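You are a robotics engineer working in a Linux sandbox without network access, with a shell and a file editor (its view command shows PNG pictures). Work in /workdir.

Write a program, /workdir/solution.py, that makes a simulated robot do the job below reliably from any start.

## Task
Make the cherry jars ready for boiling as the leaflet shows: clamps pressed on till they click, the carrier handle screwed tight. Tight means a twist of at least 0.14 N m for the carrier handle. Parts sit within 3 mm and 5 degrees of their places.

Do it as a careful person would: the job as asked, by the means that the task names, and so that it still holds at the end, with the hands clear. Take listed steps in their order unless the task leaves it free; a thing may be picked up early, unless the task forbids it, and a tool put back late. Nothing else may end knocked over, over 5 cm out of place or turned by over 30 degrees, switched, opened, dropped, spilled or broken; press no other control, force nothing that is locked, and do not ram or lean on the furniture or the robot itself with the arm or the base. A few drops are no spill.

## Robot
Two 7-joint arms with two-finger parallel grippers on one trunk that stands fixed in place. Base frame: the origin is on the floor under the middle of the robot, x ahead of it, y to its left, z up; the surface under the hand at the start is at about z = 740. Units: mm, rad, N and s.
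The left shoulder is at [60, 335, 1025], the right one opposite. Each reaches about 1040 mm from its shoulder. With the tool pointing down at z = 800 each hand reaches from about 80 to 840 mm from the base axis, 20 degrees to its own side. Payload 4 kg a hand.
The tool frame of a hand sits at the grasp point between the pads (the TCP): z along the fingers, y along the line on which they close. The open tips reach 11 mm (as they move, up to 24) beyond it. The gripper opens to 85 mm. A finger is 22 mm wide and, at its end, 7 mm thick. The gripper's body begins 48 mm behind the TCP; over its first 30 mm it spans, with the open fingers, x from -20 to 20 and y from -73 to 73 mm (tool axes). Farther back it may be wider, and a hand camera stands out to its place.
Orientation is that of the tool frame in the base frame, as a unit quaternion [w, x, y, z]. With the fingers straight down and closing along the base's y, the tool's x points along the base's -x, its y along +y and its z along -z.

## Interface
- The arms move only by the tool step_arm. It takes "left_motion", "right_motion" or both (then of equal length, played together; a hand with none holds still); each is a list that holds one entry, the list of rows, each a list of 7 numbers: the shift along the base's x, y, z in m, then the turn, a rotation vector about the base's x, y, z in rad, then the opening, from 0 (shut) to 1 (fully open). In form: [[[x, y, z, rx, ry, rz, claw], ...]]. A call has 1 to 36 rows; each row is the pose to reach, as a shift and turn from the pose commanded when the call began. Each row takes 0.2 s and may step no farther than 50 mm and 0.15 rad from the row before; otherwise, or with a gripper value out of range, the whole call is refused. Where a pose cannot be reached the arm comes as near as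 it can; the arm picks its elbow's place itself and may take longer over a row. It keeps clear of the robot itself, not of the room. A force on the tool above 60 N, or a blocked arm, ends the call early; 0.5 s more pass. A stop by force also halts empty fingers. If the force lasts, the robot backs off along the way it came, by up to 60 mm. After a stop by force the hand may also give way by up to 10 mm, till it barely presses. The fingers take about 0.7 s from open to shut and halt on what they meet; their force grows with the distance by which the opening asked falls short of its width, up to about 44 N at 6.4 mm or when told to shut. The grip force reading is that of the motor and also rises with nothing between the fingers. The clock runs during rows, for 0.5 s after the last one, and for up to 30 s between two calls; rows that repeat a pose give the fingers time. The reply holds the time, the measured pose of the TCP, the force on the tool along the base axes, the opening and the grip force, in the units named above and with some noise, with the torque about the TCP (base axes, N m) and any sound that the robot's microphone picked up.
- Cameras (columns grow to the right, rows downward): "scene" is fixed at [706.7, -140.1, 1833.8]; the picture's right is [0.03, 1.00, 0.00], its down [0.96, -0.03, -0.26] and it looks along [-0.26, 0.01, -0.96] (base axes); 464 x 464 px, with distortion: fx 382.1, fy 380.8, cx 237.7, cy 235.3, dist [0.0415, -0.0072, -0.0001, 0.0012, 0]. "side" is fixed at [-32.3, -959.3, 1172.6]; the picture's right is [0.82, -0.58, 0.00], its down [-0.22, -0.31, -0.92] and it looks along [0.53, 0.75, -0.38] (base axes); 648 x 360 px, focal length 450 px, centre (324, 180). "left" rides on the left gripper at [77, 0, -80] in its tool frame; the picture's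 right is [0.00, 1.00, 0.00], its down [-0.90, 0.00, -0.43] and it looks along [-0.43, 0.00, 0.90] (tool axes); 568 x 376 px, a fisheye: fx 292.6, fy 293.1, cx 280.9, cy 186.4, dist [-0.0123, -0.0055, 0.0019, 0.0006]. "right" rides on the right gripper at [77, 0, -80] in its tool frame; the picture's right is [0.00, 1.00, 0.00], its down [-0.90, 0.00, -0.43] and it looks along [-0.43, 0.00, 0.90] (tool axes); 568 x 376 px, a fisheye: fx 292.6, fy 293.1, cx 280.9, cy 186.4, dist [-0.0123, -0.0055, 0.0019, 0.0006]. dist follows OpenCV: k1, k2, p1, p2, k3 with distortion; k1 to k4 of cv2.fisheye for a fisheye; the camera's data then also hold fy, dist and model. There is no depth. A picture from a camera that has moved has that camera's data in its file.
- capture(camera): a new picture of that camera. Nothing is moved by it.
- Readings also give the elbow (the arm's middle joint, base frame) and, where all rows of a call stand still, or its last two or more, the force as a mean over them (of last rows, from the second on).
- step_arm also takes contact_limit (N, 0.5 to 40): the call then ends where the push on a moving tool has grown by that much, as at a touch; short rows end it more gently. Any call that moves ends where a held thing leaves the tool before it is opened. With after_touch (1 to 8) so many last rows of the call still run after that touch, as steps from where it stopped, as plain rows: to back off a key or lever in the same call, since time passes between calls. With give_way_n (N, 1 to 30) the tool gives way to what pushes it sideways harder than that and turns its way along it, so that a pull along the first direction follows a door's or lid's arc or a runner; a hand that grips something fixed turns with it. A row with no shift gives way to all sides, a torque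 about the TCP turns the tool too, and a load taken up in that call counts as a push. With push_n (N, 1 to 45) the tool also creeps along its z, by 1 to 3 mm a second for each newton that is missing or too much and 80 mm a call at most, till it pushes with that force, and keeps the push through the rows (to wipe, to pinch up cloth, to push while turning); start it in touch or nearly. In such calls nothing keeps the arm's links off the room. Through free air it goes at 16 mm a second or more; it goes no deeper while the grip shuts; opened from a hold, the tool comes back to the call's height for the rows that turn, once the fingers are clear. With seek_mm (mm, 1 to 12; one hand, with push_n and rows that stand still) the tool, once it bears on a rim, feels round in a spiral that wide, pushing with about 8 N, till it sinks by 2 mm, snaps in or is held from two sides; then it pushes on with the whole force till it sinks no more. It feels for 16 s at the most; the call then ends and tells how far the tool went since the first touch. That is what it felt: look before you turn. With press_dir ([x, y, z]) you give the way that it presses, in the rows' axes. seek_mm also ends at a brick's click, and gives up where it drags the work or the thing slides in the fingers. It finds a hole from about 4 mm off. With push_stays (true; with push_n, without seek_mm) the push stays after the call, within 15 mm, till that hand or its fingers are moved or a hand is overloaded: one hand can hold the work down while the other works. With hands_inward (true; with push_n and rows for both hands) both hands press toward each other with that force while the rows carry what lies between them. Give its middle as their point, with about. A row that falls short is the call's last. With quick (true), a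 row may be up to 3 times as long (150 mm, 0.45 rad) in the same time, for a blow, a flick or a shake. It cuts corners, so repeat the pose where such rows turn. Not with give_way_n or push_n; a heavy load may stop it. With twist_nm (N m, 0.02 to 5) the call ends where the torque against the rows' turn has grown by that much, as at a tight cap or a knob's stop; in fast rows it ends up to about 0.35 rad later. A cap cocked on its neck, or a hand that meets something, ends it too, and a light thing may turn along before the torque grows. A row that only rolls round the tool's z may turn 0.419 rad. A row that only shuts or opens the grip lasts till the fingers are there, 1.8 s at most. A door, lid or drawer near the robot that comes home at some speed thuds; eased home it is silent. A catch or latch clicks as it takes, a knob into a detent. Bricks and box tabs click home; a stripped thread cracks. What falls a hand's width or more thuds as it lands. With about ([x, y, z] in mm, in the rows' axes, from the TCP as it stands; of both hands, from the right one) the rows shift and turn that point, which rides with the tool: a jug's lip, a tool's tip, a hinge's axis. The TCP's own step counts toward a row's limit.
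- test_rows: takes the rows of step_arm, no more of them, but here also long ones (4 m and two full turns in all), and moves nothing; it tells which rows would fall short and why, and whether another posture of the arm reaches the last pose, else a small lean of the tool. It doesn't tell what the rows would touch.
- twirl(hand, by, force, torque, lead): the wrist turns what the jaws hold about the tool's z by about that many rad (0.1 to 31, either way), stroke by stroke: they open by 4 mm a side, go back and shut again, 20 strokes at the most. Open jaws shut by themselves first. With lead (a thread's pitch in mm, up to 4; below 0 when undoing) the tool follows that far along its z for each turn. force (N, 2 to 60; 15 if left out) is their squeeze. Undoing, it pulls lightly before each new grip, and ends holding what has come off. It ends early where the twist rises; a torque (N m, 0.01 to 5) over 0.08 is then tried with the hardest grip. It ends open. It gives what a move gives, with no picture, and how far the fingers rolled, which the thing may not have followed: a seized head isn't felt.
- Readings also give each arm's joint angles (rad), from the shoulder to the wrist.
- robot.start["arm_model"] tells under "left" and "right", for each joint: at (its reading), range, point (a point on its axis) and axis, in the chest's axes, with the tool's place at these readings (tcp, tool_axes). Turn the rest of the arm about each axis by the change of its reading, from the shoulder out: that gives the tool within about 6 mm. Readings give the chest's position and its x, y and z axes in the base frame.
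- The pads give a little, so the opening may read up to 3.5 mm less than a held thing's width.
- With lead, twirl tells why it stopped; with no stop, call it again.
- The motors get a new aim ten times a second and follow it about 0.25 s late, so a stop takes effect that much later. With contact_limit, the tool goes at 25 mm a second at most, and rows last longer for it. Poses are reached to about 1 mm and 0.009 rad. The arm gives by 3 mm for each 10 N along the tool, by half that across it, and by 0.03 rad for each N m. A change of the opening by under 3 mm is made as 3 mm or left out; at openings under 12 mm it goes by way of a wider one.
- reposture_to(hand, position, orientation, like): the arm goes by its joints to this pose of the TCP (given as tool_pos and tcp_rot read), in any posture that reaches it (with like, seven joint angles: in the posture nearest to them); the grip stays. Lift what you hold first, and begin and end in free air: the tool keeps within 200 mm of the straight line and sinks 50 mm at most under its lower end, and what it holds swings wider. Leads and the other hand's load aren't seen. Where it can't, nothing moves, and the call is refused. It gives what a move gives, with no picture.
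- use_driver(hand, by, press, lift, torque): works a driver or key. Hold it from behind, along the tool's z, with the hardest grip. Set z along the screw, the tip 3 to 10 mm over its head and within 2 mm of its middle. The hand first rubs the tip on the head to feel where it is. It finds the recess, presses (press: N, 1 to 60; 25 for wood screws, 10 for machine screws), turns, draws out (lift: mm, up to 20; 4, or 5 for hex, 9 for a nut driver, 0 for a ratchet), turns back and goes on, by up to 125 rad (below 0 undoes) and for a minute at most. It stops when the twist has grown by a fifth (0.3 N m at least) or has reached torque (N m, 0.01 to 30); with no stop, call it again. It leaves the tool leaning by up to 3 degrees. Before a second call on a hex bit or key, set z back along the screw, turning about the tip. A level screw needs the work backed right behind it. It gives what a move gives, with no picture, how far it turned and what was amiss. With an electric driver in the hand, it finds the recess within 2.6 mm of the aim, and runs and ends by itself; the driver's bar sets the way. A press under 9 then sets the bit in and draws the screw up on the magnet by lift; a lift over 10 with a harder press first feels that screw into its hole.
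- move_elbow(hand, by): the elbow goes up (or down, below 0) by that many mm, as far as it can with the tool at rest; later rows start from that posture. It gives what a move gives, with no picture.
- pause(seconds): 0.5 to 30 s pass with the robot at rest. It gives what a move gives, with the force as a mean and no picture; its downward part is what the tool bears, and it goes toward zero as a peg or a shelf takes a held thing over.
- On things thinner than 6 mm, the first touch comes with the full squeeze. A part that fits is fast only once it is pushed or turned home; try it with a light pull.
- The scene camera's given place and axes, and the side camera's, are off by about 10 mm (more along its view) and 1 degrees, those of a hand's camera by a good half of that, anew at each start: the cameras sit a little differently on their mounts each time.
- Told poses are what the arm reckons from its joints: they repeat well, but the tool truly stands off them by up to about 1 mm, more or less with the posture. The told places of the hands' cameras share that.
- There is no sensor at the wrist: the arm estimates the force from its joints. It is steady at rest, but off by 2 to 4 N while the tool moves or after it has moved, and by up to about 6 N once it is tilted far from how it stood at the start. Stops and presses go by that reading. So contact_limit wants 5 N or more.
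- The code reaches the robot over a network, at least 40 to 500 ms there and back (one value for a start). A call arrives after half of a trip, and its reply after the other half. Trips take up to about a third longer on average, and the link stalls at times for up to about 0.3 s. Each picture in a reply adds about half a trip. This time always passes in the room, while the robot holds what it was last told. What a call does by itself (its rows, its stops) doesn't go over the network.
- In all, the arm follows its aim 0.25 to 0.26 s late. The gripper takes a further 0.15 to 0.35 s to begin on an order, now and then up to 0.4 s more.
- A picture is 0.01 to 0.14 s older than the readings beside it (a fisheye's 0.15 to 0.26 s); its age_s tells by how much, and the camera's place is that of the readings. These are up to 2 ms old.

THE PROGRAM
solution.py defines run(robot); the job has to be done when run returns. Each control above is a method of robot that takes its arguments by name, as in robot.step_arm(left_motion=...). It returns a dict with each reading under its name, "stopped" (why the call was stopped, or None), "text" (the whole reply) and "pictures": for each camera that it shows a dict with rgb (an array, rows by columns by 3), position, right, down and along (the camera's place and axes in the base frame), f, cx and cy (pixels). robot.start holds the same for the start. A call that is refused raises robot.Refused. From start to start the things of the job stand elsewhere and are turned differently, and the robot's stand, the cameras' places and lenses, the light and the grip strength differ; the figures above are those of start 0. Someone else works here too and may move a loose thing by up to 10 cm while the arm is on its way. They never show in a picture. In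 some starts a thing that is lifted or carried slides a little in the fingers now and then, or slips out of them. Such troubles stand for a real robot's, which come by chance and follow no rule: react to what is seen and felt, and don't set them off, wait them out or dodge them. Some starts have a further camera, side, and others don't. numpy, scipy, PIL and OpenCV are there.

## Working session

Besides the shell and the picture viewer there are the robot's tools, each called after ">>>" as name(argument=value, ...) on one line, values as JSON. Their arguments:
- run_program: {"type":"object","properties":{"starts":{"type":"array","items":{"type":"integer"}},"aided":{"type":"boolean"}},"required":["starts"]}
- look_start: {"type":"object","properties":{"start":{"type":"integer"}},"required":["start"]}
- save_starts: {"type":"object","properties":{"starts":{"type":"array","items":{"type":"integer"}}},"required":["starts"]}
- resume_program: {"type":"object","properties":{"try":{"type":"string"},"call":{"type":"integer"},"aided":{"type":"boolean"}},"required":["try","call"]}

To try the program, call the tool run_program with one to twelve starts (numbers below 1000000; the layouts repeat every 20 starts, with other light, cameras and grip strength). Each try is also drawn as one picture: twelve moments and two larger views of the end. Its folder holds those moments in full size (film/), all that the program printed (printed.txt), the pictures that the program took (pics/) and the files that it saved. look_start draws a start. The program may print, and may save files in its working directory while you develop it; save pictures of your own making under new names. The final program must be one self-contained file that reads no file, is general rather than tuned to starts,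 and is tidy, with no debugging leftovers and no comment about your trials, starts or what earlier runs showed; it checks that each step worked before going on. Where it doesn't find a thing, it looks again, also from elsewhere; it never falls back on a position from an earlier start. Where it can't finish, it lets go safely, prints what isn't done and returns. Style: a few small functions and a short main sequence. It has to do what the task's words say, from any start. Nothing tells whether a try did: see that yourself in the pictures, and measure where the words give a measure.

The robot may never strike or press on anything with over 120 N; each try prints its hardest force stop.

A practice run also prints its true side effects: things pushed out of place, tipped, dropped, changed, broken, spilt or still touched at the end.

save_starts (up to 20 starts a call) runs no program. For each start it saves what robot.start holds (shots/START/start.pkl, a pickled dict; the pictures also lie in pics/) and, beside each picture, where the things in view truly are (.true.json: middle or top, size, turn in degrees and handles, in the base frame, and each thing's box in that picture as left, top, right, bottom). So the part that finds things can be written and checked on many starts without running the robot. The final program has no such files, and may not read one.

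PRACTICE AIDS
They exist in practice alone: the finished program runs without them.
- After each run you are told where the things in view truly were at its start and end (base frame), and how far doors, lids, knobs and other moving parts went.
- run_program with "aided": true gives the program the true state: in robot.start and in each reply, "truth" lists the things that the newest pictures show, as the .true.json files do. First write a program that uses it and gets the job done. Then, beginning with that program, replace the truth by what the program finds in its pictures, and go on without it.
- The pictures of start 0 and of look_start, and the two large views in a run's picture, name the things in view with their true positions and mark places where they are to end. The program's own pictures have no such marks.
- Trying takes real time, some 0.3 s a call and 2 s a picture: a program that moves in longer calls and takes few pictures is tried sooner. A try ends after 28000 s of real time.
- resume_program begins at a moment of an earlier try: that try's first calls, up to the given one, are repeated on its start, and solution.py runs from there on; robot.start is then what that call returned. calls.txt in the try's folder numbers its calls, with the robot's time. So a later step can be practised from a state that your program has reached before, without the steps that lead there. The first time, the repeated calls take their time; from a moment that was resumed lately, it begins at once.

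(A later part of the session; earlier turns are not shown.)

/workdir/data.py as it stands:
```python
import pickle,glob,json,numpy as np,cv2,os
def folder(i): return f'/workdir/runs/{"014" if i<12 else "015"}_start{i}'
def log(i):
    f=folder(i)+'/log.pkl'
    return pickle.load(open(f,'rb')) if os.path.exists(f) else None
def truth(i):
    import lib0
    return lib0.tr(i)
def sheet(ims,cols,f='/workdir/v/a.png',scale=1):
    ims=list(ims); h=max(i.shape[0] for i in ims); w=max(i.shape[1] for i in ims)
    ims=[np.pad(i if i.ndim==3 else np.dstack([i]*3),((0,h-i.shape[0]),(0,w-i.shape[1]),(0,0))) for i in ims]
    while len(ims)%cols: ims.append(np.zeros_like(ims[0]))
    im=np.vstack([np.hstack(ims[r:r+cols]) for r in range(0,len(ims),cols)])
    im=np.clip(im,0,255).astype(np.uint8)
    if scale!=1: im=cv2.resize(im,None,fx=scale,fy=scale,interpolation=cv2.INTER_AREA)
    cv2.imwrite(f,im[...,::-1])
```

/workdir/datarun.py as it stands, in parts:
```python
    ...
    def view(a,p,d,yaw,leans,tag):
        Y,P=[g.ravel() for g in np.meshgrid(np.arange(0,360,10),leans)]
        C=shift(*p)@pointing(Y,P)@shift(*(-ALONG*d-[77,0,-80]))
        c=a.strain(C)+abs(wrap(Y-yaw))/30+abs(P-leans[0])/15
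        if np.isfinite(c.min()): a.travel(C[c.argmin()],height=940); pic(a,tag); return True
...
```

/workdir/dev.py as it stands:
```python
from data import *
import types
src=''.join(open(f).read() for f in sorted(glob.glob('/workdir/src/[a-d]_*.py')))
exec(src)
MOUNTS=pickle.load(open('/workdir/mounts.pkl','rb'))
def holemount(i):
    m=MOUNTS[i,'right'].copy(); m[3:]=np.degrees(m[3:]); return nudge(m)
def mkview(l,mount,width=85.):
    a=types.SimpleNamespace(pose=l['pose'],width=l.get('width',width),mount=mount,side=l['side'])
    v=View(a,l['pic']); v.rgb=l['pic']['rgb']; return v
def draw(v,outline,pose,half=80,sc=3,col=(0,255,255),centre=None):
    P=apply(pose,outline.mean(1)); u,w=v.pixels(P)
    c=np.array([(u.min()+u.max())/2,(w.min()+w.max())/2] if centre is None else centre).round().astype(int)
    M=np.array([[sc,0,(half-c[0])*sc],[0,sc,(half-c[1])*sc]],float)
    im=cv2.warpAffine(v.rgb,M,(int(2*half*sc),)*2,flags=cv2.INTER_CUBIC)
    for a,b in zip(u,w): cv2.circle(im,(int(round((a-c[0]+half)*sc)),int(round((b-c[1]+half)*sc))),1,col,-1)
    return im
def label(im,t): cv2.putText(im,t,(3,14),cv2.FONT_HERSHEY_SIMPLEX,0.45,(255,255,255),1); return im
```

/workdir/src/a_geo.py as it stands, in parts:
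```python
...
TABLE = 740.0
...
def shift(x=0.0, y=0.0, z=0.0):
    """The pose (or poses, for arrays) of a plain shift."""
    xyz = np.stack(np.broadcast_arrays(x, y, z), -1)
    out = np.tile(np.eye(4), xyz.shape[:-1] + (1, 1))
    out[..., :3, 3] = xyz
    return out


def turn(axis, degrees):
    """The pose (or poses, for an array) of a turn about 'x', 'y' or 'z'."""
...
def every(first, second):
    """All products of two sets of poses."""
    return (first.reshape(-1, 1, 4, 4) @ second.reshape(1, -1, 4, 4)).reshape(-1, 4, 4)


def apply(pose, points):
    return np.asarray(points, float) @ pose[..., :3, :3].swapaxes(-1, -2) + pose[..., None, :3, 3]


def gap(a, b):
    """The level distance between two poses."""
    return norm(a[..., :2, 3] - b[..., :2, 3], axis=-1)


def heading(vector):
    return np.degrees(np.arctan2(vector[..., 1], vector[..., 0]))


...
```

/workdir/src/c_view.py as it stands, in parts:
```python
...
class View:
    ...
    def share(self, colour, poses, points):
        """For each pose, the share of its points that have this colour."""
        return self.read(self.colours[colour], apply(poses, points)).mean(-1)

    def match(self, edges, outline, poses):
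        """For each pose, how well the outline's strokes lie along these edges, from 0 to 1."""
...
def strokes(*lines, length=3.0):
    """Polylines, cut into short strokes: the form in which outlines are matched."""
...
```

```bash
cd /workdir; sed -i 's/^def holemount(i):/M2=pickle.load(open("\/workdir\/mounts2.pkl","rb"))\ndef holemount(i): return M2[i]\ndef oldmount(i):/' dev.py
cat >> dev.py <<'E'
def views(tags,side='right',starts=range(20)):
    for i in starts:
        for l in log(i) or []:
            if l['side']==side and l['tag'] in tags: yield i,l,mkview(l,holemount(i))
def face(v,p): return shift(*p)@turn('z',heading(v.eye-p))
def tune(shape,p,items,spread,keys=None,rounds=3,rng=1.5):
    for it in range(rounds):
        F=shape(**p); fit=[v.fit(F,g,spread) for v,g in items]
        D=np.array([(inv(g)@f[0])[:3,3] for (v,g),f in zip(items,fit)])
        print(p,D.mean(0).round(2),D.std(0).round(2),np.percentile([f[1] for f in fit],[0,10,50,100]).round(2))
        if it==rounds-1: break
        poses=[f[0]@shift(*-D.mean(0)) for f in fit]
        for k in list(keys or p)*2:
            c=p[k]+np.linspace(-rng,rng,13)
            sc=[]
            for x in c:
                F=shape(**{**p,k:x}); sc.append(sum(v.match(v.edges,F,q[None])[0] for (v,g),q in zip(items,poses)))
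            p[k]=round(float(c[np.argmax(sc)]),2)
    return p,fit
def slim(v):
    v.colours=None; v.all_edges=None; v.clear=None; return v
def nearest(l,name): return min((t for t in l['truth'] if t['name']==name),key=lambda t:np.hypot(*(t['centre'][:2]-l['pose'][:2,3])))
E
cat > t6.py <<'E'
from dev import *
ims=[]
def show(shape,p,items,fit,half=75):
    o=np.argsort([f[1] for f in fit])
    for k in (o[0],o[len(o)//2],o[-1]): ims.append(label(draw(items[k][0],shape(**p),fit[k][0],half=half,sc=280/half/2*1.0),f'{fit[k][1]:.2f}'))
items=[(slim(v),face(v,np.r_[nearest(l,'glass lid')['centre'][:2],740])) for i,l,v in views(['glass lid'])]
lid=lambda r1,z1,r2,z2: strokes(arc(r1,z1,90,270),arc(r2,z2,-90,90))
p,fit=tune(lid,dict(r1=29,z1=11,r2=29,z2=0),items,[1,1,0,0,0,0],['r1','z1','r2']); show(lid,p,items,fit)
items=[(slim(v),face(v,np.r_[nearest(l,'cherry jar')['centre'][:2],740])) for i,l,v in views(['cherry jar'])]
jar=lambda r1,z1,r2,z2,r3,z3,r4,z4: strokes(arc(r1,z1,70,290),arc(r2,z2,-70,70),arc(r3,z3),arc(r4,z4,-60,60))
p,fit=tune(jar,dict(r1=30,z1=76,r2=30,z2=72,r3=24,z3=70,r4=27,z4=0),items,[1,1,0,0,0,0],['r1','z1','z2','r3','z3','r4'],4,3); show(jar,p,items,fit,100)
items=[(slim(v),face(v,np.r_[nearest(l,'thermometer')['centre'][:2],745])) for i,l,v in views(['thermometer'])]
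th=lambda r1,z2,r3: strokes(arc(r1,106,count=21),arc(r1,z2,-80,80),[(0,r3,54),(0,r3,96)],[(0,-r3,54),(0,-r3,96)])
p,fit=tune(th,dict(r1=9,z2=98,r3=9),items,[1,1,0,0,0,0],None,3,3); show(th,p,items,fit,60)
def ringpose(t): return shift(*t['centre'][:2],762)@turn('z',t['yaw']-90)@shift(-4.5)
items=[(slim(v),ringpose(nearest(l,'rubber ring'))) for i,l,v in views(['rubber ring'],starts=range(0,20,2))]
ring=lambda ro,ri,t,w: strokes(arc(ro,1,12,348),arc(ri,1),[(30,w,1),(t,w,1),(t,-w,1),(30,-w,1)])
p,fit=tune(ring,dict(ro=29,ri=23,t=38,w=5),items,[1,1,0,0,0,2]); show(ring,p,items,fit)
def clpose(v,t):
    P=shift(*t['centre'][:2],747)@turn('z',t['yaw'])@turn('x',90)@shift(z=-18.5)
    return P
items=[(slim(v),clpose(v,nearest(l,'spring clamp'))) for i,l,v in views(['spring clamp'])]
def clamp(a,b,c,d,e,f,g,t):
    L=[]
    for o in (t,-t):
        side=np.array([(a+o,7,g),(b+o,7,c),(b+o,7,d+o)]); L+=[np.r_[side,side[::-1]*[-1,1,1]],[(e+o,7,d+1),(e+o,7,f+o),(-e-o,7,f+o),(-e-o,7,d+1)]]
    return strokes(*L)
p,fit=tune(clamp,dict(a=35,b=32,c=5,d=23.5,e=10.3,f=36.3,g=0.5,t=0.75),items,[1.5,1.5,0,0,0,2]); show(clamp,p,items,fit)
def hpose(t): return shift(*t['centre'][:2],753.5)@turn('z',t['yaw']-90)@turn('y',-85.6)@shift(z=-64)
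items=[(slim(v),hpose(nearest(l,'carrier handle'))) for i,l,v in views(['carrier handle'])]
def handle(r,R,z0,z1,z2):
    return strokes(*[[(0,s*r,0),(0,s*r,z1)] for s in(1,-1)],*[[(0,s*R,z1),(0,s*R,z2)] for s in(1,-1)],arc(r,z0,-90,90),arc(R,z1,-90,90),arc(R,z2,-90,90))
p,fit=tune(handle,dict(r=9,R=16.5,z0=0,z1=104,z2=128),items,[1.5,1.5,0,0,0,2]); show(handle,p,items,fit,140)
sheet(ims,6)
E
time python t6.py
```

```text
{'r1': 29, 'z1': 11, 'r2': 29, 'z2': 0} [1.06 0.05 0.  ] [0.54 0.47 0.  ] [0.46 0.48 0.53 0.61]
{'r1': 27.5, 'z1': 11.0, 'r2': 28.75, 'z2': 0} [0.   0.07 0.  ] [0.41 0.45 0.  ] [0.67 0.68 0.73 0.8 ]
{'r1': 27.5, 'z1': 11.0, 'r2': 28.75, 'z2': 0} [0.   0.07 0.  ] [0.41 0.45 0.  ] [0.67 0.68 0.73 0.8 ]
{'r1': 30, 'z1': 76, 'r2': 30, 'z2': 72, 'r3': 24, 'z3': 70, 'r4': 27, 'z4': 0} [ 0.11 -0.    0.  ] [0.68 0.41 0.  ] [0.3  0.38 0.45 0.51]
{'r1': 30.0, 'z1': 75.5, 'r2': 30, 'z2': 75.5, 'r3': 21.5, 'z3': 71.0, 'r4': 26.5, 'z4': 0} [ 0.06 -0.05  0.  ] [0.72 0.4  0.  ] [0.4  0.47 0.58 0.65]
{'r1': 30.0, 'z1': 75.5, 'r2': 30, 'z2': 75.0, 'r3': 21.5, 'z3': 71.0, 'r4': 26.5, 'z4': 0} [-0.   -0.04  0.  ] [0.72 0.39 0.  ] [0.4  0.47 0.58 0.64]
{'r1': 30.0, 'z1': 75.5, 'r2': 30, 'z2': 75.0, 'r3': 21.5, 'z3': 71.0, 'r4': 26.5, 'z4': 0} [-0.   -0.04  0.  ] [0.72 0.39 0.  ] [0.4  0.47 0.58 0.64]
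{'r1': 9, 'z2': 98, 'r3': 9} [1.66 0.08 0.  ] [0.63 0.49 0.  ] [0.43 0.45 0.56 0.63]
{'r1': 6.0, 'z2': 97.5, 'r3': 9.0} [-0.13  0.11  0.  ] [0.68 0.49 0.  ] [0.4  0.44 0.5  0.55]
{'r1': 6.0, 'z2': 97.5, 'r3': 9.0} [-0.13  0.11  0.  ] [0.68 0.49 0.  ] [0.4  0.44 0.5  0.55]
{'ro': 29, 'ri': 23, 't': 38, 'w': 5} [-0.8  -0.25  0.  ] [0.36 0.41 0.  ] [0.62 0.65 0.69 0.77]
{'ro': 29.25, 'ri': 23.75, 't': 38.25, 'w': 5.0} [-0.42 -0.23  0.  ] [0.39 0.42 0.  ] [0.7  0.73 0.76 0.8 ]
{'ro': 29.25, 'ri': 23.5, 't': 38.25, 'w': 5.0} [-0.44 -0.26  0.  ] [0.38 0.43 0.  ] [0.71 0.74 0.77 0.82]
{'a': 35, 'b': 32, 'c': 5, 'd': 23.5, 'e': 10.3, 'f': 36.3, 'g': 0.5, 't': 0.75} [0.12 0.   0.3 ] [0.46 0.   0.52] [0.48 0.52 0.56 0.68]
{'a': 34.5, 'b': 31.75, 'c': 5.75, 'd': 24.0, 'e': 10.3, 'f': 36.55, 'g': 0.75, 't': 1.0} [ 0.16  0.   -0.1 ] [0.45 0.   0.52] [0.57 0.59 0.64 0.78]
{'a': 34.5, 'b': 31.75, 'c': 4.75, 'd': 24.0, 'e': 10.3, 'f': 36.55, 'g': 1.25, 't': 1.0} [ 0.16  0.   -0.09] [0.46 0.   0.52] [0.57 0.59 0.65 0.79]
{'r': 9, 'R': 16.5, 'z0': 0, 'z1': 104, 'z2': 128} [ 0.01  0.04 -0.07] [0.07 0.95 0.94] [-0.09  0.1   0.28  0.38]
{'r': 8.75, 'R': 16.5, 'z0': -0.5, 'z1': 104.0, 'z2': 127.75} [ 0.   -0.15 -0.02] [0.07 1.03 0.96] [-0.09  0.11  0.28  0.37]
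{'r': 8.5, 'R': 16.25, 'z0': -0.75, 'z1': 104.0, 'z2': 127.75} [ 0.   -0.09 -0.05] [0.07 0.89 0.97] [-0.07  0.12  0.28  0.37]
real	0m26.483s
user	0m25.955s
sys	0m0.712s
```

View /workdir/v/a.png

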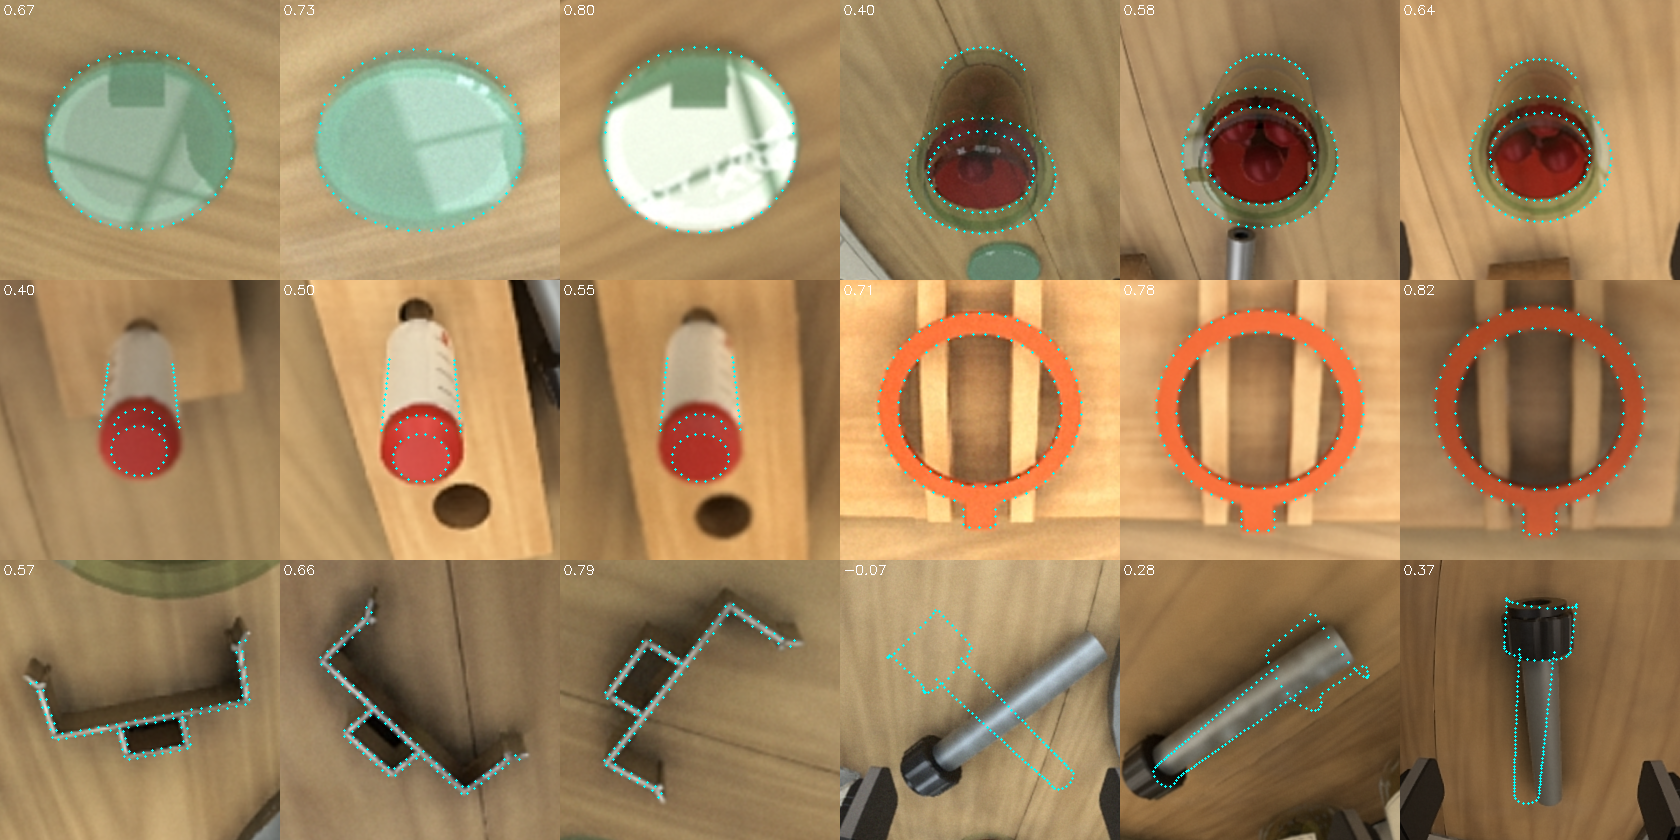

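```bash
cd /workdir; cat > src/d_kinds.py <<'E'

# ------------------------------------------------------------------- parts

@dataclass(eq=False)
class Kind:
    """What a part looks like, in its own frame: upright, with the origin in the middle of its foot."""
    name: str
    outline: np.ndarray         # for a round part: as seen from its +x side
    marks: list                 # (colour, points); the first lies round the upright axis of a resting pose
    rests: list                 # the ways it lies, from a place on the counter
    solids: list                # (half length, half width, corner radius, bottom, top)
    yaws: int = 0               # how many turns a search tries; 0 for a round part


def both_sides(*lines):
    return [np.array(line) * [1, side, 1] for line in lines for side in (1, -1)]


def clamp_profile(out):
    """The clamp's sheet as seen edge on, moved outward by so much."""
    leg = np.array([(34.5 + out, 7, 1), (31.75 + out, 7, 5), (31.75 + out, 7, 24 + out)])
    loop = np.array([(10.3 + out, 7, 25), (10.3 + out, 7, 36.5 + out)])
    return [np.vstack([half, half[::-1] * [-1, 1, 1]]) for half in (leg, loop)]


def cylinder(radius, bottom, top):
    return radius, radius, radius, bottom, top


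FINGERS = strokes(*both_sides([(10.6, 49.6, -26), (10.6, 49.6, 8), (10.6, 44.4, 8), (10.6, 44.4, -26)],
                              [(6.4, 42.4, 10.2), (-8.2, 42.4, 10.2)], [(-10.2, 42.4, 8), (-10.2, 42.4, -26)]), length=2)
HOLES = every(turn("z", [30, 150, 270]), turn("z", [0, 9, -9, 0, 18, -18]) @ shift([45, 65, 65, 87, 87, 87], 0, 10))
HOLE = strokes(arc(4.15, 0))

CARRIER = Kind("carrier", apply(HOLES, HOLE.reshape(-1, 3)).reshape(-1, 2, 3),
               [("grey", np.vstack([arc(98, 10, count=13), arc(20, 10, count=5)])), ("dark", HOLES[:, :3, 3])],
               [shift()], [cylinder(105, 0, 28)], 120)
JAR = Kind("jar", strokes(arc(30, 75.3), arc(21.5, 71), arc(26.5, 0, -60, 60)),
           [("red", np.vstack([arc(18, 71, count=9), arc(8, 71, count=4)]))],
           [shift()], [cylinder(30, 0, 83)])
RING = Kind("ring", strokes(arc(29.2, 1, 12, 348), arc(23.3, 1), [(30, 5, 1), (38.2, 5, 1), (38.2, -5, 1), (30, -5, 1)]),
            [("orange", arc(26, 1, count=13)), ("orange", [(32, 0, 1), (35, 2, 1), (35, -2, 1)])],
            [shift(z=22)], [cylinder(29, 0, 2)], 72)
LID = Kind("lid", strokes(arc(27.5, 11, 90, 270), arc(28.75, 0, -90, 90)),
           [("green", np.vstack([arc(25, 8, count=13), arc(10, 11, count=4)]))],
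           [shift()], [cylinder(29, 0, 11)])
CLAMP = Kind("clamp", strokes(*clamp_profile(1), *clamp_profile(-1)),
             [("glint", [(0, 7, 24)]), ("glint", strokes(*clamp_profile(0), length=8).mean(1))],
             [shift(y=24, z=7) @ turn("x", 90)], [(36, 7, 0, 0, 25), (11, 7, 0, 24, 37)], 72)
HANDLE = Kind("handle", strokes(*both_sides([(0, 9, 0), (0, 9, 104)], [(0, 16.5, 104), (0, 16.5, 128)]),
                                arc(9, 0, -90, 90), arc(16.5, 104, -90, 90), arc(16.5, 128, -90, 90)),
              [("dark", arc(9, 116, count=5)), ("grey", [(0, 0, z) for z in range(6, 100, 12)])],
              [shift(z=16.9) @ turn("y", -85.6) @ shift(z=-116)], [cylinder(9, 0, 104), cylinder(16.5, 104, 128)], 90)
THERMOMETER = Kind("thermometer", strokes(arc(6, 106), arc(9, 103, 90, 270), arc(9, 95, -80, 80),
                                          *both_sides([(0, 9, 54), (0, 9, 100)])),
                   [("red", arc(5, 104, count=7))], [shift(z=5)], [cylinder(4, 0, 52), cylinder(9, 52, 106)])
BLOCK = Kind("block", strokes(arc(10.25, 35) + [35, 0, 0], [(65, 30, 35), (-65, 30, 35), (-65, -30, 35), (65, -30, 35), (65, 30, 35)]),
             [("dark", arc(6, 35, count=7) + [35, 0, 0])], [shift(-35)], [(65, 30, 0, 0, 35)], 90)


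def facing(poses, eye):
    """The poses of a round part, turned about its axis so that +x is toward the eye."""
    return poses @ turn("z", heading(apply(inv(poses), [eye])[..., 0, :]))


def search(view, kind, middle, radius):
    """The parts of this kind that the view may show near this place, as (match, pose)."""
    steps = np.arange(-radius, radius + 1, 3.0)
    places = shift(middle[0] + steps[:, None], middle[1] + steps, TABLE).reshape(-1, 4, 4)
    found = []
    for rest in kind.rests:
        core = view.share(kind.marks[0][0], places @ rest, kind.marks[0][1])
        spots = places[core > 0.5]
        if len(spots):
            spots = spots[view.share("wood", spots, arc(kind.solids[0][0] + 30, 0, count=13)) > 0.3]
        if not len(spots):
            continue
        poses = every(spots, turn("z", np.linspace(0, 360, kind.yaws or 1, endpoint=False)) @ rest)
        shares = [view.share(colour, poses, points) for colour, points in kind.marks]
        likeness = np.prod(shares, axis=0)
        for _ in range(5):
            best = likeness.argmax()
            if likeness[best] < 0.4:
                break
            guess = poses[best] if kind.yaws else facing(poses[best], view.eye)
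            pose, match = view.fit(kind.outline, guess, [2.5, 2.5, 0, 0, 0, 4 * bool(kind.yaws)], guess @ inv(rest))
            found.append((match, pose, likeness[best]))
            likeness[gap(poses, poses[best]) < 30] = 0
    return found
E
cat > t7.py <<'E'
from dev import *
import time,sys
NAMES={'carrier':'jar carrier','jar':'cherry jar','ring':'rubber ring','lid':'glass lid','clamp':'spring clamp','handle':'carrier handle','thermometer':'thermometer','block':'holder block'}
MID={'carrier':(0,0,14),'jar':(0,0,41),'ring':(4.5,0,1),'lid':(0,0,5),'clamp':(0,0,18.5),'handle':(0,0,64),'thermometer':(0,0,53),'block':(0,0,17)}
kinds=[k for k in(CARRIER,JAR,RING,LID,CLAMP,HANDLE,THERMOMETER,BLOCK) if len(sys.argv)<2 or k.name in sys.argv[1:]]
T={k.name:0 for k in kinds}; TP={k.name:{} for k in kinds}; FP={k.name:[] for k in kinds}; E={k.name:[] for k in kinds}
for i in range(20):
    L=log(i)
    if not L: continue
    tr=truth(i)+[t for l in L[:4] for t in l['truth'] if t['name']=='holder block'][:1]
    ml=None
    for n,l in enumerate(L):
        if l['tag']!='survey': continue
        if l['side']=='left' and ml is None:
            v=mkview(l,np.eye(4)); fp,m=v.fit(FINGERS,v.tool,[6,6,6,0,0,0],v.tool,v.all_edges); ml=inv(v.told)@v.tool@inv(fp)@v.told
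            if m<0.7: print('fingers',i,m)
        v=mkview(l,holemount(i) if l['side']=='right' else ml)
        for k in kinds:
            t0=time.time(); F=search(v,k,v.eye,330); T[k.name]+=time.time()-t0
            tt=[t for t in tr if t['name']==NAMES[k.name]]
            for t in tt: TP[k.name].setdefault((i,*t['centre'][:2]),(0,0))
            for m,p,lk in F:
                c=apply(p,[MID[k.name]])[0]; d=[norm(c[:2]-t['centre'][:2]) for t in tt]
                if d and min(d)<8:
                    key=(i,*tt[np.argmin(d)]['centre'][:2]); TP[k.name][key]=max(TP[k.name][key],(round(float(m),2),round(float(lk),2))); E[k.name].append(min(d))
                else: FP[k.name].append((round(float(m),2),round(float(lk),2),i,n,int(c[0]),int(c[1]),int(min(d+[999]))))
for k in kinds:
    n=k.name; s=sorted(TP[n].items(),key=lambda x:x[1])
    print(n,'time %.1f'%(T[n]/18),'err',np.percentile(E[n],[50,95]).round(1),'median',s[len(s)//2][1],'worst',[(a[0],int(a[1]),int(a[2]),*b) for a,b in s[:4]]); print('   FP',len(FP[n]),sorted(FP[n])[::-1][:5])
E
time python t7.py
```

```text
carrier time 12.6 err [0.6 1. ] median (0.85, 0.53) worst [(5, 490, -220, 0, 0), (7, 488, -300, 0, 0), (9, 564, -189, 0, 0), (10, 625, -271, 0, 0)]
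   FP 335 [(0.1, 0.65, 18, 18, 220, -11, 458), (0.09, 0.79, 18, 0, 225, 23, 470), (0.08, 0.75, 0, 17, 171, -65, 314), (0.08, 0.67, 18, 2, 241, -211, 390), (0.08, 0.66, 7, 21, 173, -75, 386)]
jar time 2.0 err [1.7 4.6] median (0.56, 0.93) worst [(1, 598, 45, 0, 0), (5, 504, -40, 0, 0), (6, 540, -48, 0, 0), (10, 718, -66, 0, 0)]
   FP 509 [(0.29, 0.81, 10, 2, 309, -182, 424), (0.28, 0.92, 10, 17, 294, 83, 264), (0.27, 0.93, 10, 19, 338, -80, 349), (0.26, 0.59, 3, 1, 714, -115, 142), (0.25, 0.72, 0, 3, 844, -353, 313)]
ring time 0.6 err [1.  1.9] median (0.54, 1.0) worst [(1, 340, -405, 0, 0), (1, 327, -494, 0, 0), (1, 313, -583, 0, 0), (3, 372, -668, 0, 0)]
   FP 3 [(0.39, 0.45, 0, 2, 318, -448, 8), (0.33, 0.42, 18, 3, 466, -634, 10), (0.32, 0.47, 19, 1, 491, -378, 8)]
lid time 1.5 err [2.4 5.1] median (0.82, 1.0) worst [(5, 319, -118, 0.69, 1.0), (16, 421, 323, 0.69, 1.0), (2, 305, -125, 0.7, 1.0), (11, 314, 258, 0.71, 1.0)]
   FP 409 [(0.64, 0.7, 17, 3, 410, -299, 163), (0.55, 1.0, 11, 17, 608, 120, 187), (0.55, 1.0, 10, 1, 743, -62, 160), (0.53, 1.0, 10, 19, 756, -55, 172), (0.52, 1.0, 10, 18, 722, 104, 158)]
clamp time 2.5 err [2.7 6.7] median (0.4, 0.91) worst [(0, 430, 187, 0, 0), (1, 258, 232, 0, 0), (2, 406, 348, 0, 0), (14, 500, 164, 0, 0)]
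   FP 498 [(0.38, 0.88, 5, 3, 904, -669, 875), (0.38, 0.52, 10, 3, 530, -506, 343), (0.37, 0.85, 2, 3, 925, -579, 610), (0.37, 0.84, 9, 2, 481, -580, 434), (0.37, 0.72, 0, 3, 905, -637, 823)]
handle time 2.9 err [3.2 5.7] median (0.41, 0.56) worst [(0, 706, -334, 0, 0), (1, 503, -593, 0, 0), (2, 534, -538, 0, 0), (4, 719, -419, 0, 0)]
   FP 584 [(0.53, 0.9, 1, 3, 506, -581, 12), (0.52, 0.81, 0, 3, 699, -339, 8), (0.47, 1.0, 7, 3, 330, -511, 9), (0.46, 0.98, 4, 3, 710, -415, 8), (0.43, 1.0, 3, 18, 174, 6, 611)]
thermometer time 1.5 err [0.9 1.5] median (0.47, 0.96) worst [(2, 578, -531, 0, 0), (6, 601, -536, 0, 0), (7, 667, -540, 0, 0), (11, 646, -512, 0, 0)]
   FP 613 [(0.56, 1.0, 1, 15, 582, 54, 478), (0.45, 1.0, 5, 19, 516, -53, 440), (0.4, 0.8, 10, 2, 437, -201, 413), (0.39, 0.94, 3, 0, 688, 38, 658), (0.38, 1.0, 16, 16, 600, 57, 546)]
block time 3.3 err [0.9 1.3] median (0, 0) worst [(0, 586, -497, 0, 0), (2, 583, -492, 0, 0), (6, 601, -496, 0, 0), (7, 669, -500, 0, 0)]
   FP 624 [(0.78, 1.0, 16, 3, 725, -434, 999), (0.46, 1.0, 14, 1, 290, -123, 505), (0.4, 1.0, 16, 1, 290, -127, 999), (0.39, 1.0, 6, 1, 294, -128, 478), (0.37, 1.0, 14, 3, 287, -274, 471)]
real	8m15.127s
user	7m15.201s
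sys	1m11.346s
```

```bash
cd /workdir; cat > t8.py <<'E'
from dev import *
ims=[]
for i,n in ((1,2),(6,0),(0,17),(7,3)):
    l=log(i)[n]; v=mkview(l,holemount(i) if l['side']=='right' else np.eye(4)); c=v.colours
    ims+=[v.rgb,255*np.dstack([c['red'],c['wood']*.5,c['grey']]),255*np.dstack([c['orange'],c['glint'],c['dark']])]
sheet(ims,3)
E
python t8.py
```

```text
(no output)
```

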